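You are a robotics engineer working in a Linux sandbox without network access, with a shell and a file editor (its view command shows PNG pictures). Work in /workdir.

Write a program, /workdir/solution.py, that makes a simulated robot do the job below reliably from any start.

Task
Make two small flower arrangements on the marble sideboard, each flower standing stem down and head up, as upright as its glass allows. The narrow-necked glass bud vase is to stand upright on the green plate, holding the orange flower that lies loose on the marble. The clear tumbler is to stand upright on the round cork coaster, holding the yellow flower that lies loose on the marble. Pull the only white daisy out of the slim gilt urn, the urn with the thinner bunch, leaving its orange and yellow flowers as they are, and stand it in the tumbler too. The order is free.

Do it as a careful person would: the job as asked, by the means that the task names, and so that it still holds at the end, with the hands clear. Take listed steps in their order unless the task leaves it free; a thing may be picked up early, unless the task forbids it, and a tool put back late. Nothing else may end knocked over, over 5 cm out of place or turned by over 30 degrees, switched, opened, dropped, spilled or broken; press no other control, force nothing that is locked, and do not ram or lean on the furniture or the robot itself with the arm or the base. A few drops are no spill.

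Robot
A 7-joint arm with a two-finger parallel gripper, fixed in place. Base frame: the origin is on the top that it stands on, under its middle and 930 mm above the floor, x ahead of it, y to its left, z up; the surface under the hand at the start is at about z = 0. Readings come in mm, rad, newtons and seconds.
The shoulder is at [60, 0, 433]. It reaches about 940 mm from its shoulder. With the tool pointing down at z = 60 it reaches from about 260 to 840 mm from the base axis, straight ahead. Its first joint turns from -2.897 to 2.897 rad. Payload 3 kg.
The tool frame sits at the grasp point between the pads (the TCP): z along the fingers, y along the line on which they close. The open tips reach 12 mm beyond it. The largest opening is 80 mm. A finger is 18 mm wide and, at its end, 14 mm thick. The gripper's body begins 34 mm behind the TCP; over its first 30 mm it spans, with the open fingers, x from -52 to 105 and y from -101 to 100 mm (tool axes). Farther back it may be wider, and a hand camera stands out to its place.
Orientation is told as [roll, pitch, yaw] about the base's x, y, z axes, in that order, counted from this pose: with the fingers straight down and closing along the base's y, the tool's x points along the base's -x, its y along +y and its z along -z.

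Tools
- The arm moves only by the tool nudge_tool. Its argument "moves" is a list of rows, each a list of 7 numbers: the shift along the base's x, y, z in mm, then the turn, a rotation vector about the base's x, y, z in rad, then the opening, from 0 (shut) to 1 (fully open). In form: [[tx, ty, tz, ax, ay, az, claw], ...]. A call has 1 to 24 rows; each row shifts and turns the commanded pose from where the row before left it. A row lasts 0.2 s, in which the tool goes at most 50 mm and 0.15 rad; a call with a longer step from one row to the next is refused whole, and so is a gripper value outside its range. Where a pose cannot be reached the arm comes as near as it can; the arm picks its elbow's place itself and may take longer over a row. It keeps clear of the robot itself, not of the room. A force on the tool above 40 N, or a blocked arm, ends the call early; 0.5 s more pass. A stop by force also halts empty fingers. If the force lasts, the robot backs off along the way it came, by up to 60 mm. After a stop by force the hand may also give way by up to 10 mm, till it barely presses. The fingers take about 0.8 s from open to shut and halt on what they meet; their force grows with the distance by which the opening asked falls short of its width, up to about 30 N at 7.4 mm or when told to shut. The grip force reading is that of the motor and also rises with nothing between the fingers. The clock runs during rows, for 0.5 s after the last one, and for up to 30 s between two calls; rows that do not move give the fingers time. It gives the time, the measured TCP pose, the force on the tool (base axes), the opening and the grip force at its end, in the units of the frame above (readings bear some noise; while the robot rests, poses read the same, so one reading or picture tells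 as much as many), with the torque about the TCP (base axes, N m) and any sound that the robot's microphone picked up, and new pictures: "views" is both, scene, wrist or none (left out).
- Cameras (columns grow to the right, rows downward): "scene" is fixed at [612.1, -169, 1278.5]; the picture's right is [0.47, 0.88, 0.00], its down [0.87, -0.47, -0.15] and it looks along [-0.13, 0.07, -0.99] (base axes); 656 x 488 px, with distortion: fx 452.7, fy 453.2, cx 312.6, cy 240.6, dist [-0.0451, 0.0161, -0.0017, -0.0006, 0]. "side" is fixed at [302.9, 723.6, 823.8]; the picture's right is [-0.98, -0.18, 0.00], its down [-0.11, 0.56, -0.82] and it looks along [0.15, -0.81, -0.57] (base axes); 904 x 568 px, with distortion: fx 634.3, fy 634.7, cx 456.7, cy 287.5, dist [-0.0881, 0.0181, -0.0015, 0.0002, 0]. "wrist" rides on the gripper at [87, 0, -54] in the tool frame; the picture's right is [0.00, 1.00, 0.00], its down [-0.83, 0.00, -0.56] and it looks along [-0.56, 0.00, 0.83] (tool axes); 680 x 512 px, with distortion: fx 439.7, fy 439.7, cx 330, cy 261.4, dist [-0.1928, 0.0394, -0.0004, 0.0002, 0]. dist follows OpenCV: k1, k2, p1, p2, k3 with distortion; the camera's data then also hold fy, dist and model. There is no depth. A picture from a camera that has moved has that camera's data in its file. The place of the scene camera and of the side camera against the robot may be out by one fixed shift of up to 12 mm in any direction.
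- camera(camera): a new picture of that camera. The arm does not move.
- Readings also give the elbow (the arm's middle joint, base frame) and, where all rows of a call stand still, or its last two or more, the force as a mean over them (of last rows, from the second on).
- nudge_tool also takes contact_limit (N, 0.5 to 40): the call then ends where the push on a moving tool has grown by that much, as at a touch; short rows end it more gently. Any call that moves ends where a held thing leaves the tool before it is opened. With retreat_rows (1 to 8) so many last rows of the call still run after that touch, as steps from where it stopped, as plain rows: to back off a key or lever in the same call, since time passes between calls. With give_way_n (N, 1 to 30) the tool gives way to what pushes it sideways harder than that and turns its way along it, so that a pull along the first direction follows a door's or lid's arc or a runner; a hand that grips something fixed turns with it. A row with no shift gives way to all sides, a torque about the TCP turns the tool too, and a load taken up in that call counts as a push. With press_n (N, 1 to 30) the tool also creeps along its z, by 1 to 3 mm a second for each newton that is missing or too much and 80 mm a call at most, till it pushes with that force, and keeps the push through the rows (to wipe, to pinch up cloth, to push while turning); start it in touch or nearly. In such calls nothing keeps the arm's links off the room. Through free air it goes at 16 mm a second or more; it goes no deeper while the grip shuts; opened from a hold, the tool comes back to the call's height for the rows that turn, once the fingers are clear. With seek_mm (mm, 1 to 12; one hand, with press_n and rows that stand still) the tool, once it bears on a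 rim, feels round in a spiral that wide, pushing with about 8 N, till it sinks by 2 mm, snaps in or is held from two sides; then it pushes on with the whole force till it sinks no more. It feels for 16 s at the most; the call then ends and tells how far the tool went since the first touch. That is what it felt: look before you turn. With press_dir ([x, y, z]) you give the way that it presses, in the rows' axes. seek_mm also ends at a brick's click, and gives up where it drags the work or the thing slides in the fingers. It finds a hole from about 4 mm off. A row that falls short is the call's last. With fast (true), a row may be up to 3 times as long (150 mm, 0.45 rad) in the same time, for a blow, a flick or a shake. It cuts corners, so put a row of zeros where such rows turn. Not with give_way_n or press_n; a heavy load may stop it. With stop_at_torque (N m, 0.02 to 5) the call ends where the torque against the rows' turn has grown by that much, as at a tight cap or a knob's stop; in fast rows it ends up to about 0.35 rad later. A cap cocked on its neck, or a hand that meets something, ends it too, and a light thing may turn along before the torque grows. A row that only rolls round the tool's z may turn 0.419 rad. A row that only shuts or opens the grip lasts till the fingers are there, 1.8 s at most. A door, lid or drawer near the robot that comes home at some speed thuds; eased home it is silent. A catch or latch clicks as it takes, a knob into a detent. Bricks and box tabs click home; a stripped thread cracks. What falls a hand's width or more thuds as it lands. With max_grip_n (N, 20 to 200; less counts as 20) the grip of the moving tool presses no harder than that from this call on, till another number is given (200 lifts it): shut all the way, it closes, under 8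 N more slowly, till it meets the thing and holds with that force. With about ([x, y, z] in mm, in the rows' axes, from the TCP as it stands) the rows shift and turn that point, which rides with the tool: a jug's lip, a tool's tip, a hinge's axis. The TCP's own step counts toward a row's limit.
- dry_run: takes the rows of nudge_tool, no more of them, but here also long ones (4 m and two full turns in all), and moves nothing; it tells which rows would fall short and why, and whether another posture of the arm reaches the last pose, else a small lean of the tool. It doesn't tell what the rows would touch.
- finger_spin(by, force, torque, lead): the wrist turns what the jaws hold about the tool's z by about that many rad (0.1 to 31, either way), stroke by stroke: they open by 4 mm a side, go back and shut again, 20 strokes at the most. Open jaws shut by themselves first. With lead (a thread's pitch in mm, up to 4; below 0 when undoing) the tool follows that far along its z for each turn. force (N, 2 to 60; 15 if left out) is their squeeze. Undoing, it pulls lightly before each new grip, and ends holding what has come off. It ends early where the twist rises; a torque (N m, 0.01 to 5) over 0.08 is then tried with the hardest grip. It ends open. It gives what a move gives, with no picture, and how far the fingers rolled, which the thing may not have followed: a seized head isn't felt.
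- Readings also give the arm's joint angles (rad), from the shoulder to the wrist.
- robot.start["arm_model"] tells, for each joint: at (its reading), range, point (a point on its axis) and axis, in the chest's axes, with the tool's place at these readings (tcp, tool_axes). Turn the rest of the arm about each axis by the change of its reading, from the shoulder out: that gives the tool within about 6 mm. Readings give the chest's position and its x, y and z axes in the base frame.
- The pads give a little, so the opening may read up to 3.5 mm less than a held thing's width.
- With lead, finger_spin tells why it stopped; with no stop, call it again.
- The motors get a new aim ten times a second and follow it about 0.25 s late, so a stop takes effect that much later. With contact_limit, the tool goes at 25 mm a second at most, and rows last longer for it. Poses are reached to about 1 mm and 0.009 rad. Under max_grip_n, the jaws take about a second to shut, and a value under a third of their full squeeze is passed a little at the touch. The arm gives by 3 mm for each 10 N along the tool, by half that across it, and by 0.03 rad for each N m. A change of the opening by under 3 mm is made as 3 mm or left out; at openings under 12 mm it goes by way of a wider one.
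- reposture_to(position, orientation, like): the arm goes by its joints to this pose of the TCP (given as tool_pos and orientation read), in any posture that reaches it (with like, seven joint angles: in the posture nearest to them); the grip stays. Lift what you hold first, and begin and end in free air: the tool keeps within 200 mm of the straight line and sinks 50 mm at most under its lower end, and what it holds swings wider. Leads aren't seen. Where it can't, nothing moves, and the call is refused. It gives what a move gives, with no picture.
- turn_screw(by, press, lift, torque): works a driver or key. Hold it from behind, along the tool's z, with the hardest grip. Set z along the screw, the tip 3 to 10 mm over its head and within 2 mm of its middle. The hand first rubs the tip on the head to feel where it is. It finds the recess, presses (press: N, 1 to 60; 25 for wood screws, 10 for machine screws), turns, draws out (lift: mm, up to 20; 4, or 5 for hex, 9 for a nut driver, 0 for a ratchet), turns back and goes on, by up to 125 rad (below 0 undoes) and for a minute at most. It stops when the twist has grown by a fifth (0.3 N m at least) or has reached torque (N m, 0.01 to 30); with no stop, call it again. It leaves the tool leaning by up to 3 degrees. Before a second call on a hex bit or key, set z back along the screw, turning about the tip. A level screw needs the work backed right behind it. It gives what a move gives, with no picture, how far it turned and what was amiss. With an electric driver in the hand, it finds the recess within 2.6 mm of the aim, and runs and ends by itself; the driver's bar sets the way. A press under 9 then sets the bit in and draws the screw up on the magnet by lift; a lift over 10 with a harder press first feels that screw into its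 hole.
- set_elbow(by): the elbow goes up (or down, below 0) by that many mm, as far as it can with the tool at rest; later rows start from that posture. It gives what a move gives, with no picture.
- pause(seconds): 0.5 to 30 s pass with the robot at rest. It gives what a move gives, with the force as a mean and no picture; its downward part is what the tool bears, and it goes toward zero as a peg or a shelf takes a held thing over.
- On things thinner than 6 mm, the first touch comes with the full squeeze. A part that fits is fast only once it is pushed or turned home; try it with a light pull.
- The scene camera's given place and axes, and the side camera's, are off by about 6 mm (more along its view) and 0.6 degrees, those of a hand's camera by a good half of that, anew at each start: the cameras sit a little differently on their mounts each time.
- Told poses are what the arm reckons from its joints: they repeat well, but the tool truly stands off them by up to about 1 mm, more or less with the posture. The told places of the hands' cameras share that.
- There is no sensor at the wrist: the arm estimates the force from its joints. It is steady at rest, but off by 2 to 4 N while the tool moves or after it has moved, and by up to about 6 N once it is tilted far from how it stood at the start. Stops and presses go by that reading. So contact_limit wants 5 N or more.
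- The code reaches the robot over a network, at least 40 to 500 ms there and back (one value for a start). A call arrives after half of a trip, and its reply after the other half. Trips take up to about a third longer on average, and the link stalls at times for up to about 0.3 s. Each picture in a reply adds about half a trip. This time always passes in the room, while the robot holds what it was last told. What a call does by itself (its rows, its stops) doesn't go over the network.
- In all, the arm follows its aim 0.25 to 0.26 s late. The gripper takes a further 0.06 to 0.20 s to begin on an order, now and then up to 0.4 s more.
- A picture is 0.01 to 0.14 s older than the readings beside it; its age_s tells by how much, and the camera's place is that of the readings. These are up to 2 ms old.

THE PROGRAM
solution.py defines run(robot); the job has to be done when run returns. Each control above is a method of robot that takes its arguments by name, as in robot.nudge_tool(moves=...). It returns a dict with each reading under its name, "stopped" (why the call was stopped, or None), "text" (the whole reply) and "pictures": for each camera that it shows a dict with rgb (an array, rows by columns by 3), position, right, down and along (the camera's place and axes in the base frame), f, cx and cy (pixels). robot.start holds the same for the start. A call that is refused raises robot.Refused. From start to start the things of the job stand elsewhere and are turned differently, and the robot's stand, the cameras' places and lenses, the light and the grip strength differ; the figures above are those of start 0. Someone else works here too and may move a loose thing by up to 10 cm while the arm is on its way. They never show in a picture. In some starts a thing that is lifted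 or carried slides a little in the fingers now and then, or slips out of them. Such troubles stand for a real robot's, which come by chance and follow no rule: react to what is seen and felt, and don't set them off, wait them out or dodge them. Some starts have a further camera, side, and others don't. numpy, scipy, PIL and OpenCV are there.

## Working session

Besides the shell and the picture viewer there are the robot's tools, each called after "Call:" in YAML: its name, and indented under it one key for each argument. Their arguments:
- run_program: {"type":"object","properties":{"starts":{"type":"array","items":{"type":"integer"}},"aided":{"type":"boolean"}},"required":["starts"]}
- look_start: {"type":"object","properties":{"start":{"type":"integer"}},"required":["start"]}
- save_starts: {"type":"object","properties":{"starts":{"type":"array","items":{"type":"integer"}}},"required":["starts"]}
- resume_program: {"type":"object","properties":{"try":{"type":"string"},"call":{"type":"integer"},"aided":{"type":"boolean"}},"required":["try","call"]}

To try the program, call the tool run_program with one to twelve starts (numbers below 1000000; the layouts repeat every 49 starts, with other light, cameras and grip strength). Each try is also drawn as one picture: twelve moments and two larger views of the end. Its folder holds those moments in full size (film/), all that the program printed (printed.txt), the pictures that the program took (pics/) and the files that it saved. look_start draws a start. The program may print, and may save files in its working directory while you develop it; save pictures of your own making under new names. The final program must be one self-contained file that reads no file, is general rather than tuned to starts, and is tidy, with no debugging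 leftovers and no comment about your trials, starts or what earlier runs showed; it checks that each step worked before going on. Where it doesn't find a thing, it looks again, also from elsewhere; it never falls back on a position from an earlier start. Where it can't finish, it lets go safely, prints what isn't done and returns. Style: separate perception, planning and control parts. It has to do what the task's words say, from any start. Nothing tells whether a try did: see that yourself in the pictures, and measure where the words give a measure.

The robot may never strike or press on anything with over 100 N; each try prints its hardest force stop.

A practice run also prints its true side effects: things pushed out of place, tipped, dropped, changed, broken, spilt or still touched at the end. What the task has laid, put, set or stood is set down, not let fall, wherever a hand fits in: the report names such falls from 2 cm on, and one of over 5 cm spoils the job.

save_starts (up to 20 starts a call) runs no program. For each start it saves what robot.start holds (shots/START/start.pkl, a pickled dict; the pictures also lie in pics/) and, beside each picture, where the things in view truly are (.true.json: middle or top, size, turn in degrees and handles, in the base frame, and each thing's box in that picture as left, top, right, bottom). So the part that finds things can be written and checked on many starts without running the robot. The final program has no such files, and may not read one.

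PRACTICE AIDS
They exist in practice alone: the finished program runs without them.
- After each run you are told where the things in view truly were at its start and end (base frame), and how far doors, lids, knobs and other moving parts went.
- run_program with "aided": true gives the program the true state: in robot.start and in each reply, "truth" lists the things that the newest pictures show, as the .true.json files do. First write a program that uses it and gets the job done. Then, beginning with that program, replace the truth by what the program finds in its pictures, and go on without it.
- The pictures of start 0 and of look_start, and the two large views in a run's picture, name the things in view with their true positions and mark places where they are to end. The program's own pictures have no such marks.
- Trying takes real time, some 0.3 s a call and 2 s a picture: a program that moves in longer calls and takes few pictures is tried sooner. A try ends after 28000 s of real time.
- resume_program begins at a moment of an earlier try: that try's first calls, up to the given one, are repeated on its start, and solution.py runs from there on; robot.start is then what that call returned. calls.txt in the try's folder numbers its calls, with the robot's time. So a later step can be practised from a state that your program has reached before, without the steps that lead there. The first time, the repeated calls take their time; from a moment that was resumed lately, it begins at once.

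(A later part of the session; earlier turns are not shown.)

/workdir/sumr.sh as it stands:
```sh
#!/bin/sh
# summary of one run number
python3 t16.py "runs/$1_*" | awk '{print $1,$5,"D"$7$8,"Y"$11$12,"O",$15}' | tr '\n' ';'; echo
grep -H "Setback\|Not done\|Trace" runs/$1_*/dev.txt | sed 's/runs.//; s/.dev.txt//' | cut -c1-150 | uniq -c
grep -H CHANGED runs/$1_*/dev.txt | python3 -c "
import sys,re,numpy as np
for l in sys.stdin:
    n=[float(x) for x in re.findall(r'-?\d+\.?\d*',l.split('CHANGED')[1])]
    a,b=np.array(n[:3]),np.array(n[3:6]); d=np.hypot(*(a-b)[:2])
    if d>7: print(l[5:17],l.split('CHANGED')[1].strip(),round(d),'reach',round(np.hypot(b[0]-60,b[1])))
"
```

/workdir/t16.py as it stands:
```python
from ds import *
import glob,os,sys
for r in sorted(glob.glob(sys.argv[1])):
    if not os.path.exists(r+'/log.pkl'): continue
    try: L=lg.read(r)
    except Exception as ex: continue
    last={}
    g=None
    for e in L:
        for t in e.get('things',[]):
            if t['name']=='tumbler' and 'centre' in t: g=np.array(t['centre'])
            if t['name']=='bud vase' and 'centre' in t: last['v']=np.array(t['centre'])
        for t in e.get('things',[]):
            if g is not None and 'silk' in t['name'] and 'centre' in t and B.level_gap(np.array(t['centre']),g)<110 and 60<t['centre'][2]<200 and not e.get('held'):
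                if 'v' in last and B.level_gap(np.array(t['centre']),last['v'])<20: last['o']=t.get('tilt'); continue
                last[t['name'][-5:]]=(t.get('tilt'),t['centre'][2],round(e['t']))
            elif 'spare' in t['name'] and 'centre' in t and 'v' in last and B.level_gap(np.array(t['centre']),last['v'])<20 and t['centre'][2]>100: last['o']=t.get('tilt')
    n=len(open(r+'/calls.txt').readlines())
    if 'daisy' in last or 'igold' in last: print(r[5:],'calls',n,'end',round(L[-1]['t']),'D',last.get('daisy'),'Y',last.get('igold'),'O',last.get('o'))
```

Call:
run_program:
  starts: [151,153,158,159,160,161,162,163,164,165,166,167]
  aided: true

```text
start 151: the program ran to its end; ended at 493 s after 253 calls; force stops 0; side effects: none; picture: runs/064_start151/film.png
truly, at the start (base frame, mm): spare silk marigold middle [380.0, -16.0, 13.0], turned 180.0 degrees; bud vase top [341.0, -200.0, 12.0], turned 145.0 degrees; bud vase middle [341.0, -200.0, 75.0], turned 145.0 degrees; side plate top [629.0, 14.0, 6.0], turned 80.0 degrees; tumbler middle [851.0, -24.0, 46.0], turned -92.0 degrees; coaster top [820.0, -184.0, 6.0], turned 4.0 degrees; silk daisy middle [138.0, -235.0, 319.0], turned -180.0 degrees; tumbler top [851.0, -24.0, 12.0], turned -92.0 degrees; spare silk marigold middle [260.0, -16.0, 13.0], turned 180.0 degrees; silk marigold middle [223.0, -192.0, 289.0], turned -180.0 degrees; silk marigold middle [243.0, -226.0, 288.0], turned 180.0 degrees; silk marigold middle [250.0, -216.0, 251.0], turned 180.0 degrees; silk marigold middle [253.0, -292.0, 282.0], turned -180.0 degrees; silk marigold middle [150.0, -178.0, 278.0], turned 180.0 degrees; silk marigold middle [253.0, -261.0, 251.0], turned -180.0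 degrees; silk marigold middle [176.0, -179.0, 251.0], turned -180.0 degrees
truly, at the end (base frame, mm): spare silk marigold middle [627.0, 16.0, 133.0], turned 21.0 degrees; bud vase top [629.0, 14.0, 18.0], turned 65.0 degrees; bud vase middle [629.0, 14.0, 81.0], turned 65.0 degrees; side plate top [629.0, 14.0, 6.0], turned 80.0 degrees; tumbler middle [818.0, -183.0, 52.0], turned -86.0 degrees; coaster top [820.0, -184.0, 6.0], turned 4.0 degrees; silk daisy middle [774.0, -245.0, 104.0], turned -77.0 degrees; tumbler top [818.0, -183.0, 18.0], turned -86.0 degrees; spare silk marigold middle [783.0, -175.0, 132.0], turned 62.0 degrees; silk marigold middle [223.0, -192.0, 289.0], turned -180.0 degrees; silk marigold middle [243.0, -226.0, 288.0], turned 180.0 degrees; silk marigold middle [150.0, -178.0, 278.0], turned 180.0 degrees; silk marigold middle [253.0, -292.0, 282.0], turned -180.0 degrees
truly, parts that move: drawer key turns from 0 (shut) to 90 (open) degrees: -0 at the start, -0 to -0 on the way, -0 at the end; silver drawer ring turns from 0 (shut) to 120 (open) degrees: 0 at the start, 0 to 0 on the way, 0 at the end; silver drawer slides from 0 (shut) to 400 (open) mm: 0 at the start, 0 to 0 on the way, 0 at the end

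start 153: the program ran to its end; ended at 384 s after 205 calls; force stops 0; side effects: none; picture: runs/064_start153/film.png
truly, at the start (base frame, mm): spare silk marigold middle [480.0, 34.0, 13.0], turned 180.0 degrees; bud vase middle [587.0, 76.0, 75.0], turned -27.0 degrees; side plate top [817.0, 95.0, 6.0], turned 100.0 degrees; tumbler middle [777.0, -186.0, 46.0], turned 105.0 degrees; coaster top [658.0, -102.0, 6.0], turned -99.0 degrees; silk daisy middle [238.0, -185.0, 319.0], turned -180.0 degrees; tumbler top [777.0, -186.0, 12.0], turned 105.0 degrees; spare silk marigold middle [360.0, 34.0, 13.0], turned 180.0 degrees; silk marigold middle [277.0, -307.0, 288.0], turned 180.0 degrees; silk marigold middle [331.0, -282.0, 285.0], turned 180.0 degrees; silk marigold middle [353.0, -243.0, 282.0], turned -180.0 degrees; silk marigold middle [218.0, -284.0, 283.0], turned -180.0 degrees; silk marigold middle [343.0, -176.0, 288.0], turned 180.0 degrees; silk marigold middle [320.0, -301.0, 250.0], turned 180.0 degrees; silk marigold middle [276.0, -304.0, 250.0], turned -180.0 degrees; silk marigold middle [349.0, -269.0, 254.0], turned -180.0 degrees
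truly, at the end (base frame, mm): spare silk marigold middle [816.0, 93.0, 133.0], turned 52.0 degrees; bud vase top [818.0, 94.0, 18.0], turned -51.0 degrees; bud vase middle [818.0, 94.0, 81.0], turned -51.0 degrees; side plate top [817.0, 95.0, 6.0], turned 100.0 degrees; tumbler middle [656.0, -99.0, 52.0], turned 109.0 degrees; coaster top [657.0, -102.0, 6.0], turned -99.0 degrees; silk daisy middle [635.0, -173.0, 104.0], turned -62.0 degrees; tumbler top [656.0, -99.0, 18.0], turned 109.0 degrees; spare silk marigold middle [630.0, -75.0, 132.0], turned 43.0 degrees; silk marigold middle [323.0, -142.0, 289.0], turned -180.0 degrees; silk marigold middle [343.0, -176.0, 288.0], turned 180.0 degrees; silk marigold middle [250.0, -128.0, 278.0], turned 180.0 degrees; silk marigold middle [195.0, -183.0, 287.0], turned -180.0 degrees; silk marigold middle [353.0, -243.0, 282.0], turned -180.0 degrees; silk marigold middle [276.0, -130.0, 251.0], turned 180.0 degrees; silk marigold middle [331.0, -282.0, 285.0], turned 180.0 degrees
truly, parts that move: crystal drop turns from -50 (shut) to 50 (open) degrees: 0 at the start, 0 to 0 on the way, 0 at the end; crystal drop turns from -50 (shut) to 50 (open) degrees: -0 at the start, -0 to -0 on the way, -0 at the end; crystal drop turns from -50 (shut) to 50 (open) degrees: -0 at the start, -0 to -0 on the way, -0 at the end; crystal drop turns from -50 (shut) to 50 (open) degrees: 0 at the start, 0 to 0 on the way, 0 at the end; drawer key turns from 0 (shut) to 90 (open) degrees: -0 at the start, -0 to -0 on the way, -0 at the end

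start 158: the program ran to its end; ended at 472 s after 215 calls; force stops 0; side effects: none; picture: runs/064_start158/film.png
truly, at the start (base frame, mm): spare silk marigold middle [328.0, -351.0, 13.0], turned 135.0 degrees; bud vase top [221.0, -532.0, 12.0], turned 156.0 degrees; bud vase middle [221.0, -532.0, 75.0], turned 156.0 degrees; side plate top [472.0, -441.0, 6.0], turned -131.0 degrees; tumbler middle [624.0, -559.0, 46.0], turned -61.0 degrees; coaster top [322.0, -651.0, 6.0], turned -128.0 degrees; silk daisy middle [3.0, -335.0, 319.0], turned 135.0 degrees; tumbler top [624.0, -559.0, 12.0], turned -61.0 degrees; spare silk marigold middle [243.0, -266.0, 13.0], turned 135.0 degrees
truly, at the end (base frame, mm): spare silk marigold middle [473.0, -438.0, 133.0], turned -29.0 degrees; bud vase top [472.0, -441.0, 18.0], turned 157.0 degrees; bud vase middle [472.0, -441.0, 81.0], turned 157.0 degrees; side plate top [472.0, -441.0, 6.0], turned -131.0 degrees; tumbler middle [324.0, -648.0, 52.0], turned -140.0 degrees; coaster top [323.0, -651.0, 6.0], turned -128.0 degrees; silk daisy middle [249.0, -628.0, 103.0], turned -151.0 degrees; tumbler top [324.0, -648.0, 18.0], turned -140.0 degrees; spare silk marigold middle [320.0, -612.0, 132.0], turned 2.0 degrees; silk marigold middle [92.0, -364.0, 289.0], turned 135.0 degrees; silk marigold middle [51.0, -303.0, 278.0], turned 135.0 degrees; silk marigold middle [83.0, -402.0, 288.0], turned 135.0 degrees; silk marigold middle [-26.0, -303.0, 287.0], turned 135.0 degrees; silk marigold middle [69.0, -322.0, 251.0], turned 135.0 degrees; silk marigold middle [43.0, -456.0, 282.0], turned 135.0 degrees
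truly, parts that move: crystal drop turns from -50 (shut) to 50 (open) degrees: 0 at the start, 0 to 0 on the way, 0 at the end; drawer key turns from 0 (shut) to 90 (open) degrees: -0 at the start, -0 to -0 on the way, -0 at the end; silver drawer ring turns from 0 (shut) to 120 (open) degrees: 0 at the start, 0 to 0 on the way, 0 at the end; candle drawer ring turns from 0 (shut) to 120 (open) degrees: 0 at the start, 0 to 0 on the way, 0 at the end; silver drawer slides from 0 (shut) to 400 (open) mm: 0 at the start, 0 to 0 on the way, 0 at the end

start 159: the program ran to its end; ended at 415 s after 217 calls; force stops 0; side effects: none; picture: runs/064_start159/film.png
truly, at the start (base frame, mm): spare silk marigold middle [430.0, -16.0, 13.0], turned 180.0 degrees; bud vase middle [467.0, -194.0, 75.0], turned 25.0 degrees; side plate top [787.0, 10.0, 6.0], turned -83.0 degrees; tumbler middle [810.0, -190.0, 46.0], turned -160.0 degrees; coaster top [600.0, -122.0, 6.0], turned 0.0 degrees; silk daisy middle [188.0, -235.0, 319.0], turned -180.0 degrees; tumbler top [810.0, -190.0, 12.0], turned -160.0 degrees; spare silk marigold middle [310.0, -16.0, 13.0], turned 180.0 degrees; silk marigold middle [273.0, -192.0, 289.0], turned -180.0 degrees; silk marigold middle [293.0, -226.0, 288.0], turned 180.0 degrees; silk marigold middle [303.0, -293.0, 282.0], turned -180.0 degrees; silk marigold middle [200.0, -178.0, 278.0], turned 180.0 degrees; silk marigold middle [300.0, -216.0, 251.0], turned 180.0 degrees; silk marigold middle [303.0, -261.0, 251.0], turned -180.0 degrees; silk marigold middle [281.0, -332.0, 285.0], turned 180.0 degrees; silk marigold middle [226.0, -180.0, 251.0], turned 180.0 degrees
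truly, at the end (base frame, mm): spare silk marigold middle [781.0, 5.0, 133.0], turned 38.0 degrees; bud vase top [783.0, 5.0, 18.0], turned 49.0 degrees; bud vase middle [783.0, 5.0, 81.0], turned 49.0 degrees; side plate top [787.0, 10.0, 6.0], turned -83.0 degrees; tumbler middle [597.0, -121.0, 52.0], turned -133.0 degrees; coaster top [600.0, -122.0, 6.0], turned 0.0 degrees; silk daisy middle [572.0, -194.0, 103.0], turned -62.0 degrees; tumbler top [597.0, -121.0, 18.0], turned -133.0 degrees; spare silk marigold middle [571.0, -97.0, 132.0], turned 41.0 degrees; silk marigold middle [273.0, -192.0, 289.0], turned -180.0 degrees; silk marigold middle [293.0, -226.0, 288.0], turned 180.0 degrees; silk marigold middle [200.0, -178.0, 278.0], turned 180.0 degrees; silk marigold middle [303.0, -293.0, 282.0], turned -180.0 degrees
truly, parts that move: drawer key turns from 0 (shut) to 90 (open) degrees: -0 at the start, -0 to -0 on the way, -0 at the end

start 160: the program ran to its end; ended at 526 s after 221 calls; force stops 0; side effects: none; picture: runs/064_start160/film.png
truly, at the start (base frame, mm): spare silk marigold middle [380.0, -16.0, 13.0], turned 180.0 degrees; bud vase top [359.0, -216.0, 12.0], turned -118.0 degrees; bud vase middle [359.0, -216.0, 75.0], turned -118.0 degrees; side plate top [620.0, 27.0, 6.0], turned -59.0 degrees; tumbler middle [810.0, -225.0, 46.0], turned -34.0 degrees; coaster top [597.0, -232.0, 6.0], turned 70.0 degrees; silk daisy middle [138.0, -235.0, 319.0], turned -180.0 degrees; tumbler top [810.0, -225.0, 12.0], turned -34.0 degrees; spare silk marigold middle [260.0, -16.0, 13.0], turned 180.0 degrees; silk marigold middle [223.0, -192.0, 289.0], turned -180.0 degrees; silk marigold middle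 [243.0, -226.0, 288.0], turned 180.0 degrees; silk marigold middle [150.0, -178.0, 278.0], turned 180.0 degrees; silk marigold middle [250.0, -216.0, 251.0], turned 180.0 degrees; silk marigold middle [176.0, -180.0, 251.0], turned 180.0 degrees; silk marigold middle [253.0, -293.0, 282.0], turned -180.0 degrees; silk marigold middle [253.0, -261.0, 251.0], turned -180.0 degrees
truly, at the end (base frame, mm): spare silk marigold middle [619.0, 25.0, 133.0], turned 15.0 degrees; bud vase top [622.0, 25.0, 18.0], turned -169.0 degrees; bud vase middle [622.0, 25.0, 81.0], turned -169.0 degrees; side plate top [620.0, 27.0, 6.0], turned -59.0 degrees; tumbler middle [596.0, -229.0, 52.0], turned -32.0 degrees; coaster top [597.0, -231.0, 6.0], turned 69.0 degrees; silk daisy middle [529.0, -267.0, 104.0], turned -103.0 degrees; tumbler top [596.0, -229.0, 18.0], turned -32.0 degrees; spare silk marigold middle [577.0, -198.0, 132.0], turned 21.0 degrees; silk marigold middle [223.0, -192.0, 289.0], turned -180.0 degrees; silk marigold middle [243.0, -226.0, 288.0], turned 180.0 degrees; silk marigold middle [150.0, -178.0, 278.0], turned 180.0 degrees; silk marigold middle [253.0, -293.0, 282.0], turned -180.0 degrees
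truly, parts that move: silver drawer ring turns from 0 (shut) to 120 (open) degrees: 0 at the start, 0 to 0 on the way, 0 at the end; silver drawer slides from 0 (shut) to 400 (open) mm: 0 at the start, 0 to 0 on the way, 0 at the end; drawer key turns from 0 (shut) to 90 (open) degrees: -0 at the start, -0 to -0 on the way, -0 at the end

start 161: the program ran to its end; ended at 973 s after 494 calls; force stops 0; side effects: none; picture: runs/064_start161/film.png
truly, at the start (base frame, mm): spare silk marigold middle [328.0, -351.0, 13.0], turned 135.0 degrees; bud vase top [192.0, -482.0, 12.0], turned 177.0 degrees; bud vase middle [192.0, -482.0, 75.0], turned 177.0 degrees; side plate top [506.0, -438.0, 6.0], turned -109.0 degrees; tumbler middle [559.0, -689.0, 46.0], turned -12.0 degrees; coaster top [378.0, -641.0, 6.0], turned -154.0 degrees; silk daisy middle [3.0, -335.0, 319.0], turned 135.0 degrees; tumbler top [559.0, -689.0, 12.0], turned -12.0 degrees; spare silk marigold middle [243.0, -266.0, 13.0], turned 135.0 degrees; silk marigold middle [-1.0, -469.0, 285.0], turned 135.0 degrees; silk marigold middle [-56.0, -449.0, 288.0], turned 135.0 degrees; silk marigold middle [43.0, -456.0, 282.0], turned 135.0 degrees; silk marigold middle [-82.0, -390.0, 283.0], turned 135.0 degrees; silk marigold middle [83.0, -402.0, 288.0], turned 135.0 degrees; silk marigold middle [21.0, -472.0, 254.0], turned 135.0 degrees; silk marigold middle [-22.0, -474.0, 250.0], turned 135.0 degrees
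truly, at the end (base frame, mm): spare silk marigold middle [507.0, -438.0, 133.0], turned -23.0 degrees; bud vase top [506.0, -440.0, 18.0], turned 177.0 degrees; bud vase middle [506.0, -440.0, 81.0], turned 177.0 degrees; side plate top [506.0, -438.0, 6.0], turned -109.0 degrees; tumbler middle [378.0, -637.0, 52.0], turned -38.0 degrees; coaster top [378.0, -641.0, 6.0], turned -154.0 degrees; silk daisy middle [220.0, -597.0, 11.0], turned 177.0 degrees; tumbler top [378.0, -637.0, 18.0], turned -38.0 degrees; spare silk marigold middle [378.0, -600.0, 132.0], turned -160.0 degrees; silk marigold middle [92.0, -364.0, 289.0], turned 135.0 degrees; silk marigold middle [51.0, -303.0, 278.0], turned 135.0 degrees; silk marigold middle [83.0, -402.0, 288.0], turned 135.0 degrees; silk marigold middle [-26.0, -303.0, 287.0], turned 135.0 degrees; silk marigold middle [69.0, -322.0, 251.0], turned 135.0 degrees; silk marigold middle [43.0, -456.0, 282.0], turned 135.0 degrees
truly, parts that move: silver drawer slides from 0 (shut) to 400 (open) mm: 0 at the start, 0 to 0 on the way, 0 at the end; drawer key turns from 0 (shut) to 90 (open) degrees: -0 at the start, -0 to -0 on the way, -0 at the end; silver drawer ring turns from 0 (shut) to 120 (open) degrees: 0 at the start, 0 to 0 on the way, 0 at the end

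start 162: the program ran to its end; ended at 406 s after 208 calls; force stops 0; side effects: none; picture: runs/064_start162/film.png
truly, at the start (base frame, mm): spare silk marigold middle [328.0, -351.0, 13.0], turned 135.0 degrees; bud vase top [222.0, -528.0, 12.0], turned 132.0 degrees; bud vase middle [222.0, -528.0, 75.0], turned 132.0 degrees; side plate top [565.0, -523.0, 6.0], turned -48.0 degrees; tumbler middle [513.0, -740.0, 46.0], turned -60.0 degrees; coaster top [332.0, -629.0, 6.0], turned 135.0 degrees; silk daisy middle [3.0, -335.0, 319.0], turned 135.0 degrees; tumbler top [513.0, -740.0, 12.0], turned -60.0 degrees; spare silk marigold middle [243.0, -266.0, 13.0], turned 135.0 degrees; silk marigold middle [92.0, -364.0, 289.0], turned 135.0 degrees; silk marigold middle [83.0, -402.0, 288.0], turned 135.0 degrees; silk marigold middle [51.0, -303.0, 278.0], turned 135.0 degrees; silk marigold middle [43.0, -456.0, 282.0], turned 135.0 degrees; silk marigold middle [69.0, -322.0, 251.0], turned 135.0 degrees; silk marigold middle [95.0, -401.0, 251.0], turned 135.0 degrees; silk marigold middle [65.0, -434.0, 251.0], turned 135.0 degrees
truly, at the end (base frame, mm): spare silk marigold middle [561.0, -525.0, 133.0], turned -4.0 degrees; bud vase top [560.0, -527.0, 18.0], turned 156.0 degrees; bud vase middle [560.0, -527.0, 81.0], turned 156.0 degrees; side plate top [565.0, -523.0, 6.0], turned -47.0 degrees; tumbler middle [339.0, -631.0, 52.0], turned -115.0 degrees; coaster top [333.0, -630.0, 6.0], turned 135.0 degrees; silk daisy middle [263.0, -606.0, 105.0], turned -151.0 degrees; tumbler top [339.0, -631.0, 18.0], turned -115.0 degrees; spare silk marigold middle [354.0, -599.0, 132.0], turned -31.0 degrees; silk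 marigold middle [92.0, -364.0, 289.0], turned 135.0 degrees; silk marigold middle [51.0, -303.0, 278.0], turned 135.0 degrees; silk marigold middle [83.0, -402.0, 288.0], turned 135.0 degrees; silk marigold middle [-26.0, -303.0, 287.0], turned 135.0 degrees; silk marigold middle [69.0, -322.0, 251.0], turned 135.0 degrees; silk marigold middle [43.0, -456.0, 282.0], turned 135.0 degrees
truly, parts that move: silver drawer slides from 0 (shut) to 400 (open) mm: 0 at the start, 0 to 0 on the way, 0 at the end; drawer key turns from 0 (shut) to 90 (open) degrees: -0 at the start, -0 to -0 on the way, -0 at the end; silver drawer ring turns from 0 (shut) to 120 (open) degrees: 0 at the start, 0 to 0 on the way, 0 at the end

start 163: the program ran to its end; ended at 392 s after 208 calls; force stops 0; side effects: none; picture: runs/064_start163/film.png
truly, at the start (base frame, mm): spare silk marigold middle [328.0, -280.0, 13.0], turned 135.0 degrees; bud vase top [179.0, -436.0, 12.0], turned 159.0 degrees; bud vase middle [179.0, -436.0, 75.0], turned 159.0 degrees; side plate top [533.0, -444.0, 6.0], turned -128.0 degrees; tumbler middle [638.0, -635.0, 46.0], turned -29.0 degrees; coaster top [444.0, -677.0, 6.0], turned 145.0 degrees; silk daisy middle [3.0, -264.0, 319.0], turned 135.0 degrees; tumbler top [638.0, -635.0, 12.0], turned -29.0 degrees; spare silk marigold middle [243.0, -195.0, 13.0], turned 135.0 degrees; silk marigold middle [-1.0, -398.0, 285.0], turned 135.0 degrees; silk marigold middle [-56.0, -378.0, 288.0], turned 135.0 degrees; silk marigold middle [43.0, -386.0, 282.0], turned 135.0 degrees; silk marigold middle [83.0, -332.0, 288.0], turned 135.0 degrees; silk marigold middle [-82.0, -319.0, 283.0], turned 135.0 degrees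; silk marigold middle [21.0, -402.0, 254.0], turned 135.0 degrees; silk marigold middle [92.0, -293.0, 289.0], turned 135.0 degrees
truly, at the end (base frame, mm): spare silk marigold middle [533.0, -447.0, 133.0], turned -8.0 degrees; bud vase top [533.0, -444.0, 18.0], turned -176.0 degrees; bud vase middle [533.0, -444.0, 81.0], turned -176.0 degrees; side plate top [533.0, -444.0, 6.0], turned -128.0 degrees; tumbler middle [444.0, -676.0, 52.0], turned -27.0 degrees; coaster top [444.0, -677.0, 6.0], turned 145.0 degrees; silk daisy middle [367.0, -676.0, 103.0], turned -131.0 degrees; tumbler top [444.0, -676.0, 18.0], turned -27.0 degrees; spare silk marigold middle [440.0, -640.0, 132.0], turned 17.0 degrees; silk marigold middle [92.0, -293.0, 289.0], turned 135.0 degrees; silk marigold middle [83.0, -332.0, 288.0], turned 135.0 degrees; silk marigold middle [51.0, -232.0, 278.0], turned 135.0 degrees; silk marigold middle [43.0, -386.0, 282.0], turned 135.0 degrees; silk marigold middle [-26.0, -232.0, 287.0], turned 135.0 degrees; silk marigold middle [-1.0, -398.0, 285.0], turned 135.0 degrees; silk marigold middle [69.0, -252.0, 251.0], turned 135.0 degrees
truly, parts that move: silver drawer ring turns from 0 (shut) to 120 (open) degrees: 0 at the start, 0 to 0 on the way, 0 at the end; silver drawer slides from 0 (shut) to 400 (open) mm: 0 at the start, 0 to 0 on the way, 0 at the end; drawer key turns from 0 (shut) to 90 (open) degrees: -0 at the start, -0 to -0 on the way, -0 at the end; candle drawer ring turns from 0 (shut) to 120 (open) degrees: 0 at the start, 0 to 0 on the way, 0 at the end

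start 164: the program ran to its end; ended at 441 s after 205 calls; force stops 0; side effects: none; picture: runs/064_start164/film.png
truly, at the start (base frame, mm): spare silk marigold middle [480.0, -16.0, 13.0], turned 180.0 degrees; bud vase top [589.0, -81.0, 12.0], turned -150.0 degrees; bud vase middle [589.0, -81.0, 75.0], turned -150.0 degrees; side plate top [789.0, 45.0, 6.0], turned -88.0 degrees; tumbler middle [874.0, -227.0, 46.0], turned -41.0 degrees; coaster top [720.0, -199.0, 6.0], turned 163.0 degrees; silk daisy middle [238.0, -235.0, 319.0], turned -180.0 degrees; tumbler top [874.0, -227.0, 12.0], turned -41.0 degrees; spare silk marigold middle [360.0, -16.0, 13.0], turned 180.0 degrees
truly, at the end (base frame, mm): spare silk marigold middle [788.0, 48.0, 133.0], turned 40.0 degrees; bud vase top [788.0, 45.0, 18.0], turned -150.0 degrees; bud vase middle [788.0, 45.0, 81.0], turned -150.0 degrees; side plate top [789.0, 45.0, 6.0], turned -88.0 degrees; tumbler middle [721.0, -192.0, 52.0], turned -115.0 degrees; coaster top [720.0, -199.0, 6.0], turned 163.0 degrees; silk daisy middle [667.0, -248.0, 104.0], turned -86.0 degrees; tumbler top [721.0, -192.0, 18.0], turned -115.0 degrees; spare silk marigold middle [703.0, -161.0, 132.0], turned 30.0 degrees; silk marigold middle [323.0, -192.0, 289.0], turned -180.0 degrees; silk marigold middle [250.0, -178.0, 278.0], turned 180.0 degrees; silk marigold middle [343.0, -226.0, 288.0], turned 180.0 degrees; silk marigold middle [195.0, -233.0, 287.0], turned -180.0 degrees; silk marigold middle [276.0, -180.0, 251.0], turned 180.0 degrees; silk marigold middle [353.0, -293.0, 282.0], turned -180.0 degrees
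truly, parts that move: silver drawer slides from 0 (shut) to 400 (open) mm: 0 at the start, 0 to 0 on the way, 0 at the end; drawer key turns from 0 (shut) to 90 (open) degrees: -0 at the start, -0 to -0 on the way, -0 at the end; silver drawer ring turns from 0 (shut) to 120 (open) degrees: 0 at the start, 0 to 0 on the way, 0 at the end; candle drawer ring turns from 0 (shut) to 120 (open) degrees: 0 at the start, 0 to 0 on the way, 0 at the end

start 165: the program ran to its end; ended at 544 s after 253 calls; force stops 0; side effects: none; picture: runs/064_start165/film.png
truly, at the start (base frame, mm): spare silk marigold middle [328.0, -351.0, 13.0], turned 135.0 degrees; bud vase top [209.0, -533.0, 12.0], turned 65.0 degrees; bud vase middle [209.0, -533.0, 75.0], turned 65.0 degrees; side plate top [544.0, -494.0, 6.0], turned -119.0 degrees; tumbler middle [422.0, -754.0, 46.0], turned -23.0 degrees; coaster top [320.0, -646.0, 6.0], turned -67.0 degrees; silk daisy middle [3.0, -335.0, 319.0], turned 135.0 degrees; tumbler top [422.0, -754.0, 12.0], turned -23.0 degrees; spare silk marigold middle [243.0, -266.0, 13.0], turned 135.0 degrees
truly, at the end (base frame, mm): spare silk marigold middle [546.0, -496.0, 133.0], turned -8.0 degrees; bud vase top [545.0, -494.0, 18.0], turned 64.0 degrees; bud vase middle [545.0, -494.0, 81.0], turned 64.0 degrees; side plate top [544.0, -494.0, 6.0], turned -119.0 degrees; tumbler middle [323.0, -640.0, 52.0], turned -69.0 degrees; coaster top [320.0, -645.0, 6.0], turned -67.0 degrees; silk daisy middle [247.0, -641.0, 104.0], turned -135.0 degrees; tumbler top [323.0, -640.0, 18.0], turned -69.0 degrees; spare silk marigold middle [333.0, -605.0, 132.0], turned -66.0 degrees; silk marigold middle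 [92.0, -364.0, 289.0], turned 135.0 degrees; silk marigold middle [51.0, -303.0, 278.0], turned 135.0 degrees; silk marigold middle [83.0, -402.0, 288.0], turned 135.0 degrees; silk marigold middle [-26.0, -303.0, 287.0], turned 135.0 degrees; silk marigold middle [69.0, -322.0, 251.0], turned 135.0 degrees; silk marigold middle [43.0, -456.0, 282.0], turned 135.0 degrees
truly, parts that move: crystal drop turns from -50 (shut) to 50 (open) degrees: 0 at the start, 0 to 0 on the way, 0 at the end; silver drawer slides from 0 (shut) to 400 (open) mm: 0 at the start, 0 to 0 on the way, 0 at the end; drawer key turns from 0 (shut) to 90 (open) degrees: -0 at the start, -0 to -0 on the way, -0 at the end; silver drawer ring turns from 0 (shut) to 120 (open) degrees: 0 at the start, 0 to 0 on the way, 0 at the end; candle drawer ring turns from 0 (shut) to 120 (open) degrees: 0 at the start, 0 to 0 on the way, 0 at the end

start 166: the program ran to its end; ended at 388 s after 211 calls; force stops 0; side effects: none; picture: runs/064_start166/film.png
truly, at the start (base frame, mm): spare silk marigold middle [328.0, -280.0, 13.0], turned 135.0 degrees; bud vase top [195.0, -403.0, 12.0], turned 139.0 degrees; bud vase middle [195.0, -403.0, 75.0], turned 139.0 degrees; side plate top [594.0, -460.0, 6.0], turned 143.0 degrees; tumbler middle [554.0, -716.0, 46.0], turned 90.0 degrees; coaster top [411.0, -603.0, 6.0], turned -66.0 degrees; silk daisy middle [3.0, -264.0, 319.0], turned 135.0 degrees; tumbler top [554.0, -716.0, 12.0], turned 90.0 degrees; spare silk marigold middle [243.0, -195.0, 13.0], turned 135.0 degrees; silk marigold middle [83.0, -332.0, 288.0], turned 135.0 degrees; silk marigold middle [92.0, -293.0, 289.0], turned 135.0 degrees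; silk marigold middle [43.0, -386.0, 282.0], turned 135.0 degrees; silk marigold middle [-1.0, -398.0, 285.0], turned 135.0 degrees; silk marigold middle [95.0, -330.0, 251.0], turned 135.0 degrees; silk marigold middle [51.0, -232.0, 278.0], turned 135.0 degrees; silk marigold middle [65.0, -363.0, 251.0], turned 135.0 degrees
truly, at the end (base frame, mm): spare silk marigold middle [594.0, -462.0, 133.0], turned 19.0 degrees; bud vase top [593.0, -460.0, 18.0], turned 89.0 degrees; bud vase middle [593.0, -460.0, 81.0], turned 89.0 degrees; side plate top [594.0, -460.0, 6.0], turned 143.0 degrees; tumbler middle [407.0, -601.0, 52.0], turned 65.0 degrees; coaster top [411.0, -603.0, 6.0], turned -66.0 degrees; silk daisy middle [341.0, -562.0, 104.0], turned -165.0 degrees; tumbler top [407.0, -601.0, 18.0], turned 65.0 degrees; spare silk marigold middle [416.0, -567.0, 132.0], turned -18.0 degrees; silk marigold middle [92.0, -293.0, 289.0], turned 135.0 degrees; silk marigold middle [83.0, -332.0, 288.0], turned 135.0 degrees; silk marigold middle [51.0, -232.0, 278.0], turned 135.0 degrees; silk marigold middle [43.0, -386.0, 282.0], turned 135.0 degrees; silk marigold middle [-26.0, -232.0, 287.0], turned 135.0 degrees; silk marigold middle [-1.0, -398.0, 285.0], turned 135.0 degrees; silk marigold middle [69.0, -252.0, 251.0], turned 135.0 degrees
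truly, parts that move: silver drawer slides from 0 (shut) to 400 (open) mm: 0 at the start, 0 to 0 on the way, 0 at the end; drawer key turns from 0 (shut) to 90 (open) degrees: -0 at the start, -0 to -0 on the way, -0 at the end; silver drawer ring turns from 0 (shut) to 120 (open) degrees: 0 at the start, 0 to 0 on the way, 0 at the end; candle drawer ring turns from 0 (shut) to 120 (open) degrees: 0 at the start, 0 to 0 on the way, 0 at the end

start 167: the program ran to its end; ended at 398 s after 206 calls; force stops 0; side effects: none; picture: runs/064_start167/film.png
truly, at the start (base frame, mm): spare silk marigold middle [430.0, -16.0, 13.0], turned 180.0 degrees; bud vase top [524.0, -51.0, 12.0], turned 153.0 degrees; bud vase middle [524.0, -51.0, 75.0], turned 153.0 degrees; side plate top [744.0, 23.0, 6.0], turned -136.0 degrees; tumbler middle [857.0, -202.0, 46.0], turned -171.0 degrees; coaster top [630.0, -238.0, 6.0], turned -122.0 degrees; silk daisy middle [188.0, -235.0, 319.0], turned -180.0 degrees; spare silk marigold middle [310.0, -16.0, 13.0], turned 180.0 degrees; silk marigold middle [293.0, -226.0, 288.0], turned 180.0 degrees; silk marigold middle [273.0, -192.0, 289.0], turned -180.0 degrees; silk marigold middle [303.0, -293.0, 282.0], turned -180.0 degrees; silk marigold middle [281.0, -332.0, 285.0], turned 180.0 degrees; silk marigold middle [300.0, -216.0, 251.0], turned 180.0 degrees; silk marigold middle [200.0, -178.0, 278.0], turned 180.0 degrees; silk marigold middle [303.0, -261.0, 251.0], turned -180.0 degrees; silk marigold middle [299.0, -319.0, 254.0], turned -180.0 degrees
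truly, at the end (base frame, mm): spare silk marigold middle [744.0, 22.0, 133.0], turned 40.0 degrees; bud vase top [743.0, 24.0, 18.0], turned 154.0 degrees; bud vase middle [743.0, 24.0, 81.0], turned 154.0 degrees; side plate top [744.0, 23.0, 6.0], turned -136.0 degrees; tumbler middle [629.0, -236.0, 52.0], turned 110.0 degrees; coaster top [630.0, -238.0, 6.0], turned -122.0 degrees; silk daisy middle [572.0, -288.0, 104.0], turned -90.0 degrees; tumbler top [629.0, -236.0, 18.0], turned 110.0 degrees; spare silk marigold middle [616.0, -202.0, 132.0], turned 14.0 degrees; silk marigold middle [273.0, -192.0, 289.0], turned -180.0 degrees; silk marigold middle [293.0, -226.0, 288.0], turned 180.0 degrees; silk marigold middle [200.0, -178.0, 278.0], turned 180.0 degrees; silk marigold middle [303.0, -293.0, 282.0], turned -180.0 degrees
truly, parts that move: silver drawer slides from 0 (shut) to 400 (open) mm: 0 at the start, 0 to 0 on the way, 0 at the end; silver drawer ring turns from 0 (shut) to 120 (open) degrees: 0 at the start, 0 to 0 on the way, 0 at the end; drawer key turns from 0 (shut) to 90 (open) degrees: -0 at the start, -0 to -0 on the way, -0 at the end; candle drawer ring turns from 0 (shut) to 120 (open) degrees: 0 at the start, 0 to 0 on the way, 0 at the end
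```

```bash
cd /workdir; ./sumr.sh 064 | cut -c1-1200; cut -c1-190 runs/064_start161/dev.txt | grep -v "^   \[" | grep -v "spot " | sed -n 8,170p
```

```text
064_start151 484 D(39,104.0, Y(3,132.0, O 2;064_start153 374 D(39,104.0, Y(3,132.0, O 2;064_start158 466 D(40,103.0, Y(4,132.0, O 2;064_start159 407 D(40,103.0, Y(3,132.0, O 1;064_start160 510 D(39,104.0, Y(3,132.0, O 2;064_start161 967 D(39,104.0, Y(3,132.0, O 2;064_start162 399 D(42,105.0, Y(3,132.0, O 3;064_start163 388 D(40,103.0, Y(4,132.0, O 2;064_start164 433 D(39,104.0, Y(3,132.0, O 1;064_start165 538 D(39,104.0, Y(3,132.0, O 4;064_start166 381 D(39,104.0, Y(3,132.0, O 2;064_start167 389 D(39,104.0, Y(4,132.0, O 2;
      1 064_start151:Setback: the tumbler has moved.
      1 064_start161:Setback: not seen in the tumbler: white daisy.
     15 064_start161:Setback: no way was found to the tumbler.
      1 064_start161:Not done: the white daisy does not stand upright in the tumbler.
064_start151 tumbler [851. -24.  46.] -> [790. -60.  46.] 0 71 reach 732
place_glass tumbler t 52 cpu 6 mount [ 6.  -3.4  4.2 -0.1  0.1  0. ]
      true in hand [-20.  -34.1  32.6] tilt 0
      lies_still True
      touch True short 13.5 stopped in row 17: the force on the tool changed by as much as was asked; the commanded pose now lies on the row's line, as far along as the tool got [1.6, -1.0, 
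pick_glass bud vase t 66 cpu 6 mount [ 6.  -3.4  4.2 -0.1  0.1  0. ]
place_glass bud vase t 93 cpu 7 mount [ 6.3 -3.8  4.  -0.2  0.1 -0.1]
      true in hand [-31.8   0.7  47.4] tilt 1
      lies_still True
      touch True short 14.1 stopped in row 16: the force on the tool changed by as much as was asked; the commanded pose now lies on the row's line, as far along as the tool got [-2.0, -0.2,
inspect tumbler t 107 cpu 7 mount [ 6.3 -3.8  4.  -0.2  0.1 -0.1]
pick_flower white daisy t 116 cpu 8 mount [ 6.3 -3.8  3.9 -0.2  0.1 -0.1]
      match white daisy slim urn 2 0.50 0.76 tilt 0.9 tip [-1.   5.2  0. ] true tilt 1 off [ -3.6 -27.8 -20.5]
      begin take the white daisy cost 3.0 posture off 0.11
      shows_flower True
      match white daisy slim urn 3 0.34 0.82 tilt 0.9 tip [-0.3  4.9  0. ] true tilt 1 off [ -2.9 -28.1 -20.5]
insert_flower white daisy t 149 cpu 10 mount [ 6.3 -3.8  3.9 -0.2  0.1 -0.1]
      track [0. 0. 0. 0. 0.] 0.05 tilt 0.7 true tilt 2 off [ -6.2 -27.5 -21.2]
      track [0. 0. 0. 0. 0.] 0.07 tilt 54.0 true tilt 55 off [  7.3 -33.8   8.2]
      track [0. 0. 0. 0. 0.] 0.06 tilt 38.9 true tilt 40 off [34.8 -5.3  0.5]
      track [0. 0. 0. 0. 0.] 0.06 tilt 38.9 true tilt 40 off [34.7 -5.2  0.6]
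      track [0. 0. 0. 0. 0.] 0.06 tilt 38.9 true tilt 40 off [34.7 -5.7  0.7]
      track [0. 0. 0. 0. 0.] 0.06 tilt 38.8 true tilt 40 off [33.7 -5.7  0.8]
inspect tumbler t 181 cpu 13 mount [ 6.3 -3.8  4.  -0.2  0.1 -0.1]
      match white daisy tumbler 2 0.61 0.73 tilt 37.9 tip [24.9  0.7  0. ] true tilt 39 off [31.5 -4.   4.3]
pick_flower yellow flower t 189 cpu 14 mount [ 6.3 -3.8  3.9 -0.2  0.1 -0.1]
      begin a place to look from cost 2.3 posture off 0.30
      match yellow flower None 2 0.91 0.66 tilt 84.8 tip [ 162.8 -347.4    2.5] true tilt 85 off [ 0.4 -0.8 -0.2]
      shows_flower True
      match yellow flower None 3 0.88 0.73 tilt 84.8 tip [ 162.6 -347.5    2.5] true tilt 85 off [ 0.3 -0.8 -0.2]
insert_flower yellow flower t 227 cpu 16 mount [ 6.3 -3.8  3.9 -0.2  0.1 -0.1]
      track [0. 0. 0. 0. 0.] 0.65 tilt 84.8 true tilt 85 off [-0.8 -0.6  0. ]
      track [ 0.  -0.   0.  -0.   1.1] 0.46 tilt 66.3 true tilt 66 off [-0.6  0.6 -0.2]
      track [ 0.  -0.1 -0.   0.   1.6] 0.48 tilt 3.1 true tilt 3 off [ 0.   0.  -0.2]
      track [ 0.  -0.2 -0.2  0.  -0.1] 0.50 tilt 3.1 true tilt 3 off [ 0.2  0.1 -0.1]
      track [ 0.  -0.1 -0.1 -0.  -0.8] 0.49 tilt 3.2 true tilt 3 off [-0.1 -0.2 -0.4]
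      touch True short 12.8 stopped in row 10: the force on the tool changed by as much as was asked; the commanded pose now lies on the row's line, as far along as the tool got [6.1, 2.3, 6
      track [ 0.  -0.1 -0.1 -0.   0.3] 0.49 tilt 3.2 true tilt 3 off [ 0.1 -0.5  0.1]
inspect tumbler t 273 cpu 19 mount [ 6.3 -3.8  3.9 -0.2  0.1 -0.1]
      match white daisy tumbler 2 0.60 0.50 tilt 37.8 tip [26.1  2.7  0.1] true tilt 39 off [33.1 -3.9  4.6]
      match yellow flower tumbler 2 0.28 0.94 tilt 39.0 tip [-22.3 -22.9   4.7] true tilt 40 off [-1.8 -0.1 -1.3]
      match yellow flower tumbler 3 0.38 0.94 tilt 39.7 tip [-18.4 -26.2   5.6] true tilt 40 off [-0.5 -1.5 -1.3]
pick_flower yellow flower t 293 cpu 22 mount [ 6.3 -3.8  3.8 -0.2  0.1 -0.1]
      match yellow flower tumbler 2 0.53 0.95 tilt 40.3 tip [-16.5 -27.4   6.2] true tilt 40 off [-1.5 -1.1 -1.5]
      shows_flower True
      match yellow flower tumbler 3 0.47 0.95 tilt 39.8 tip [-17.5 -26.8   5.4] true tilt 40 off [-0.7 -1.7 -1.7]
insert_flower yellow flower t 329 cpu 24 mount [ 6.3 -3.8  3.8 -0.2  0.1 -0.1]
      track [0. 0. 0. 0. 0.] 0.62 tilt 39.6 true tilt 40 off [-1.1 -2.4 -2. ]
      track [0. 0. 0. 0. 0.] 0.49 tilt 75.4 true tilt 76 off [-2.  -3.3 -0.3]
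      track [-0.  -0.  -0.1 -0.   0.1] 0.43 tilt 2.9 true tilt 2 off [-0.6 -0.6 -3.2]
      track [-0.1  0.  -0.1 -0.   0.1] 0.44 tilt 3.0 true tilt 3 off [ 0.2 -0.5 -2.9]
      track [-0.1  0.  -0.1 -0.   0.2] 0.44 tilt 3.3 true tilt 3 off [-0.4  0.1 -3. ]
      touch True short 10.4 stopped in row 13: the force on the tool changed by as much as was asked; the commanded pose now lies on the row's line, as far along as the tool got [3.7, 0.8, 3
      CHANGED tumbler [ 378. -640.   52.] -> [ 378. -637.   52.] 0
      track [-0.  0. -0. -0.  0.] 0.44 tilt 3.2 true tilt 3 off [ 0.2 -0.7 -2.2]
inspect tumbler t 370 cpu 27 mount [ 6.3 -3.8  3.8 -0.2  0.1 -0.1]
      match white daisy tumbler 2 0.04 0.50 tilt 3.5 tip [ 13.8 -28.9   0. ] true tilt 3 off [ 16.2 -73.3   0.3]
      match white daisy tumbler 3 0.14 0.30 tilt 25.0 tip [ -3.8 -31.8   0. ] true tilt 3 off [ 42.  -53.7 -10.2]
      begin a place to look from cost 2.9 posture off 0.06
      match white daisy tumbler 4 0.06 0.20 tilt 14.3 tip [30.  11.1  0. ] true tilt 3 off [18.6 -0.8 -3.1]
      match yellow flower tumbler 2 0.61 0.94 tilt 3.7 tip [ 1.1 29.3  0. ] true tilt 3 off [-0.4 -1.2  0.3]
Setback: not seen in the tumbler: white daisy.
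search  t 390 cpu 31 mount [ 6.3 -3.8  3.8 -0.2  0.1 -0.1]
      match white daisy slim urn 3 0.67 0.00 tilt 0.9 tip [-33.5  -8.5   0. ] 
      match white daisy tumbler 3 0.06 0.00 tilt 18.1 tip [31.9 -1.8  0. ] 
      match white daisy None 3 0.44 0.43 tilt 81.8 tip [ 356.9 -497.8    2.5] true tilt 81 off [ 6.5 29.7 14.8]
inspect tumbler t 405 cpu 32 mount [ 6.3 -3.8  3.8 -0.2  0.1 -0.1]
      match yellow flower tumbler 2 0.61 0.92 tilt 3.4 tip [ 0.6 29.8  0. ] true tilt 3 off [-0.6 -1.   0.3]
pick_flower white daisy t 417 cpu 33 mount [ 6.3 -3.7  3.8 -0.2  0.1 -0.1]
      match white daisy None 2 0.89 0.69 tilt 83.4 tip [ 359.  -496.4    2.5] true tilt 81 off [ 7.3 32.4 11.7]
      shows_flower True
      match white daisy None 3 0.87 0.64 tilt 83.5 tip [ 358.8 -496.3    2.5] true tilt 81 off [ 7.1 32.4 11.4]
insert_flower white daisy t 452 cpu 35 mount [ 6.3 -3.7  3.8 -0.2  0.1 -0.1]
      track [0. 0. 0. 0. 0.] 0.46 tilt 84.0 true tilt 81 off [ 7.4 31.4 12.2]
      track [ 0.1 -0.   0.1  0.   0.4] 0.38 tilt 101.2 true tilt 98 off [27.3  4.6 19.1]
Setback: no way was found to the tumbler.
insert_flower white daisy t 461 cpu 37 mount [ 6.3 -3.7  3.8 -0.2  0.1 -0.1]
      track [ 0.2 -0.1  0.   0.1 -1.1] 0.38 tilt 101.2 true tilt 98 off [27.1  4.6 19.3]
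      track [-0.1 -0.1 -0.1 -0.   0.1] 0.35 tilt 101.4 true tilt 99 off [  4.5 -28.4  19.8]
Setback: no way was found to the tumbler.
insert_flower white daisy t 469 cpu 38 mount [ 6.4 -3.7  3.8 -0.2  0.1 -0.1]
      track [-0.2 -0.1 -0.2 -0.   0.8] 0.33 tilt 101.5 true tilt 99 off [  4.4 -28.4  19.9]
      track [ 0.  -0.1 -0.   0.   1.1] 0.34 tilt 101.4 true tilt 99 off [  4.5 -28.3  19.8]
Setback: no way was found to the tumbler.
lay_flower_down white daisy t 475 cpu 39 mount [ 6.4 -3.7  3.7 -0.2  0.1 -0. ]
      touch True short 2.9 stopped in row 6: the force on the tool changed by as much as was asked; the commanded pose now lies on the row's line, as far along as the tool got [0.9, 0.9, 2.4
inspect tumbler t 502 cpu 40 mount [ 6.4 -3.7  3.7 -0.2  0.1 -0. ]
      match yellow flower tumbler 2 0.67 0.96 tilt 3.6 tip [-0.8 29.1  0. ] true tilt 3 off [-0.5 -0.9  0.3]
pick_flower white daisy t 514 cpu 41 mount [ 6.4 -3.7  3.7 -0.2  0.1 -0. ]
      begin a place to look from cost 3.9 posture off 0.02
      match white daisy None 2 0.88 0.62 tilt 85.3 tip [ 378.6 -370.     2.5] true tilt 85 off [ 2.8 36.2  0.9]
      shows_flower True
      match white daisy None 3 0.83 0.71 tilt 85.5 tip [ 378.9 -369.6    2.5] true tilt 85 off [ 3.2 36.4  0.4]
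insert_flower white daisy t 544 cpu 43 mount [ 6.4 -3.7  3.7 -0.2  0.1 -0. ]
      track [0. 0. 0. 0. 0.] 0.44 tilt 85.6 true tilt 86 off [ 2.  36.4 -0.4]
      track [0. 0. 0. 0. 0.] 0.37 tilt 92.9 true tilt 93 off [-16.6  32.7  -3.1]
Setback: no way was found to the tumbler.
insert_flower white daisy t 551 cpu 44 mount [ 6.4 -3.7  3.7 -0.2  0.1 -0. ]
      track [0. 0. 0. 0. 0.] 0.36 tilt 92.9 true tilt 93 off [-16.6  32.7  -3.1]
      track [0. 0. 0. 0. 0.] 0.39 tilt 95.1 true tilt 95 off [26.9 25.7  3.8]
Setback: no way was found to the tumbler.
insert_flower white daisy t 557 cpu 44 mount [ 6.4 -3.7  3.7 -0.2  0.1 -0. ]
      track [0. 0. 0. 0. 0.] 0.41 tilt 95.1 true tilt 95 off [26.9 25.7  3.8]
      track [0. 0. 0. 0. 0.] 0.41 tilt 95.1 true tilt 95 off [26.9 25.7  3.8]
Setback: no way was found to the tumbler.
lay_flower_down white daisy t 562 cpu 45 mount [ 6.4 -3.7  3.6 -0.2  0.1 -0. ]
      touch False short 2.4 None [0.6, 2.1, 3.1]
inspect tumbler t 580 cpu 45 mount [ 6.4 -3.7  3.6 -0.2  0.1 -0. ]
      match yellow flower tumbler 2 0.65 0.96 tilt 3.4 tip [ 0.  29.3  0. ] true tilt 3 off [-0.5 -1.   0.3]
pick_flower white daisy t 593 cpu 46 mount [ 6.4 -3.7  3.6 -0.2  0.1 -0. ]
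      match white daisy None 2 0.87 0.64 tilt 86.0 tip [ 233.3 -735.5    2.5] true tilt 85 off [ 26.5 -25.3  -0.4]
      shows_flower True
      match white daisy None 3 0.83 0.72 tilt 85.9 tip [ 233.6 -735.9    2.5] true tilt 85 off [ 26.3 -25.6  -0.3]
insert_flower white daisy t 629 cpu 48 mount [ 6.4 -3.7  3.6 -0.2  0.1 -0. ]
      track [-0.  -0.  -0.   0.  -1.8] 0.60 tilt 85.6 true tilt 85 off [ 28.2 -25.   -0.5]
      track [-0.2 -0.  -0.1  0.  -1.8] 0.50 tilt 95.4 true tilt 95 off [  7.7 -36.7   4.1]
Setback: no way was found to the tumbler.
insert_flower white daisy t 641 cpu 51 mount [ 6.5 -3.7  3.6 -0.2  0.1 -0. ]
      track [-0.2 -0.  -0.1  0.  -1.7] 0.50 tilt 95.3 true tilt 95 off [  7.7 -36.7   4. ]
      track [-0.2 -0.  -0.1  0.  -1.7] 0.49 tilt 95.3 true tilt 95 off [  7.7 -36.7   4. ]
Setback: no way was found to the tumbler.
insert_flower white daisy t 646 cpu 52 mount [ 6.5 -3.7  3.6 -0.2  0.  -0. ]
      track [-0.2 -0.  -0.1  0.  -1.7] 0.50 tilt 95.3 true tilt 95 off [  7.7 -36.7   4. ]
      track [-0.2 -0.  -0.1  0.  -1.7] 0.50 tilt 95.3 true tilt 95 off [  7.7 -36.7   4. ]
Setback: no way was found to the tumbler.
lay_flower_down white daisy t 652 cpu 53 mount [ 6.5 -3.7  3.6 -0.2  0.   0. ]
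      touch True short 3.5 stopped in row 6: the force on the tool changed by as much as was asked; the commanded pose now lies on the row's line, as far along as the tool got [0.6, 1.7, 0.9
inspect tumbler t 673 cpu 54 mount [ 6.5 -3.7  3.6 -0.2  0.   0. ]
      match yellow flower tumbler 2 0.65 0.96 tilt 3.4 tip [ 0.2 29.2  0. ] true tilt 3 off [-0.7 -1.1  0.3]
pick_flower white daisy t 688 cpu 55 mount [ 6.5 -3.7  3.6 -0.2  0.   0. ]
      match white daisy None 2 0.86 0.64 tilt 86.4 tip [ 233.2 -734.9    2.5] true tilt 85 off [ 26.5 -25.7  -1.2]
      shows_flower True
      match white daisy None 3 0.82 0.72 tilt 86.0 tip [ 233.5 -734.9    2.5] true tilt 85 off [ 26.4 -25.7  -0.6]
insert_flower white daisy t 725 cpu 57 mount [ 6.5 -3.7  3.6 -0.2  0.   0. ]
      track [-0.1 -0.2 -0.2  0.  -2.4] 0.57 tilt 86.0 true tilt 85 off [ 27.9 -25.9   0.1]
      track [-0.1 -0.1 -0.1  0.  -2.9] 0.48 tilt 95.8 true tilt 95 off [  8.2 -36.9   4. ]
Setback: no way was found to the tumbler.
insert_flower white daisy t 737 cpu 59 mount [ 6.5 -3.7  3.6 -0.2  0.   0. ]
      track [-0.  -0.1 -0.1  0.  -2.9] 0.48 tilt 95.7 true tilt 95 off [  8.2 -36.9   3.9]
      track [-0.  -0.1 -0.1  0.  -2.9] 0.48 tilt 95.7 true tilt 95 off [  8.2 -36.9   3.9]
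Setback: no way was found to the tumbler.
insert_flower white daisy t 742 cpu 61 mount [ 6.5 -3.7  3.5 -0.2  0.   0. ]
      track [-0.  -0.1 -0.1  0.  -2.9] 0.48 tilt 95.7 true tilt 95 off [  8.2 -36.9   3.9]
      track [-0.  -0.1 -0.1  0.  -2.9] 0.48 tilt 95.7 true tilt 95 off [  8.2 -36.9   3.9]
Setback: no way was found to the tumbler.
lay_flower_down white daisy t 748 cpu 62 mount [ 6.6 -3.7  3.5 -0.2  0.   0. ]
      touch False short 3.1 None [1.1, 2.4, 2.3]
inspect tumbler t 769 cpu 62 mount [ 6.6 -3.7  3.5 -0.2  0.   0. ]
      match yellow flower tumbler 2 0.64 0.96 tilt 3.3 tip [ 0.8 29.6  0. ] true tilt 3 off [-0.3 -1.   0.3]
pick_flower white daisy t 781 cpu 64 mount [ 6.6 -3.7  3.5 -0.2  0.   0. ]
      match white daisy None 2 0.86 0.64 tilt 86.5 tip [ 233.6 -735.2    2.5] true tilt 85 off [ 26.4 -24.9  -1.5]
      shows_flower True
      match white daisy None 3 0.82 0.70 tilt 86.2 tip [ 233.8 -735.4    2.5] true tilt 85 off [ 26.2 -25.1  -0.9]
insert_flower white daisy t 817 cpu 66 mount [ 6.6 -3.7  3.5 -0.2  0.   0. ]
      track [-0.  -0.1 -0.1  0.1 -2.3] 0.59 tilt 86.0 true tilt 85 off [ 27.7 -25.3  -1. ]
      track [ 0.   0.   0.   0.1 -2.6] 0.51 tilt 96.0 true tilt 95 off [  8.  -36.4   3. ]
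Setback: no way was found to the tumbler.
insert_flower white daisy t 828 cpu 68 mount [ 6.6 -3.7  3.6 -0.2  0.   0. ]
      track [-0.   0.   0.   0.1 -2.6] 0.51 tilt 96.0 true tilt 95 off [  8.  -36.4   3. ]
      track [-0.   0.   0.   0.1 -2.6] 0.51 tilt 96.0 true tilt 95 off [  8.  -36.4   3. ]
Setback: no way was found to the tumbler.
insert_flower white daisy t 833 cpu 69 mount [ 6.6 -3.7  3.6 -0.2  0.   0. ]
      track [-0.   0.   0.   0.1 -2.6] 0.51 tilt 96.0 true tilt 95 off [  8.  -36.4   3. ]
      track [-0.   0.   0.   0.1 -2.6] 0.51 tilt 96.0 true tilt 95 off [  8.  -36.4   3. ]
```

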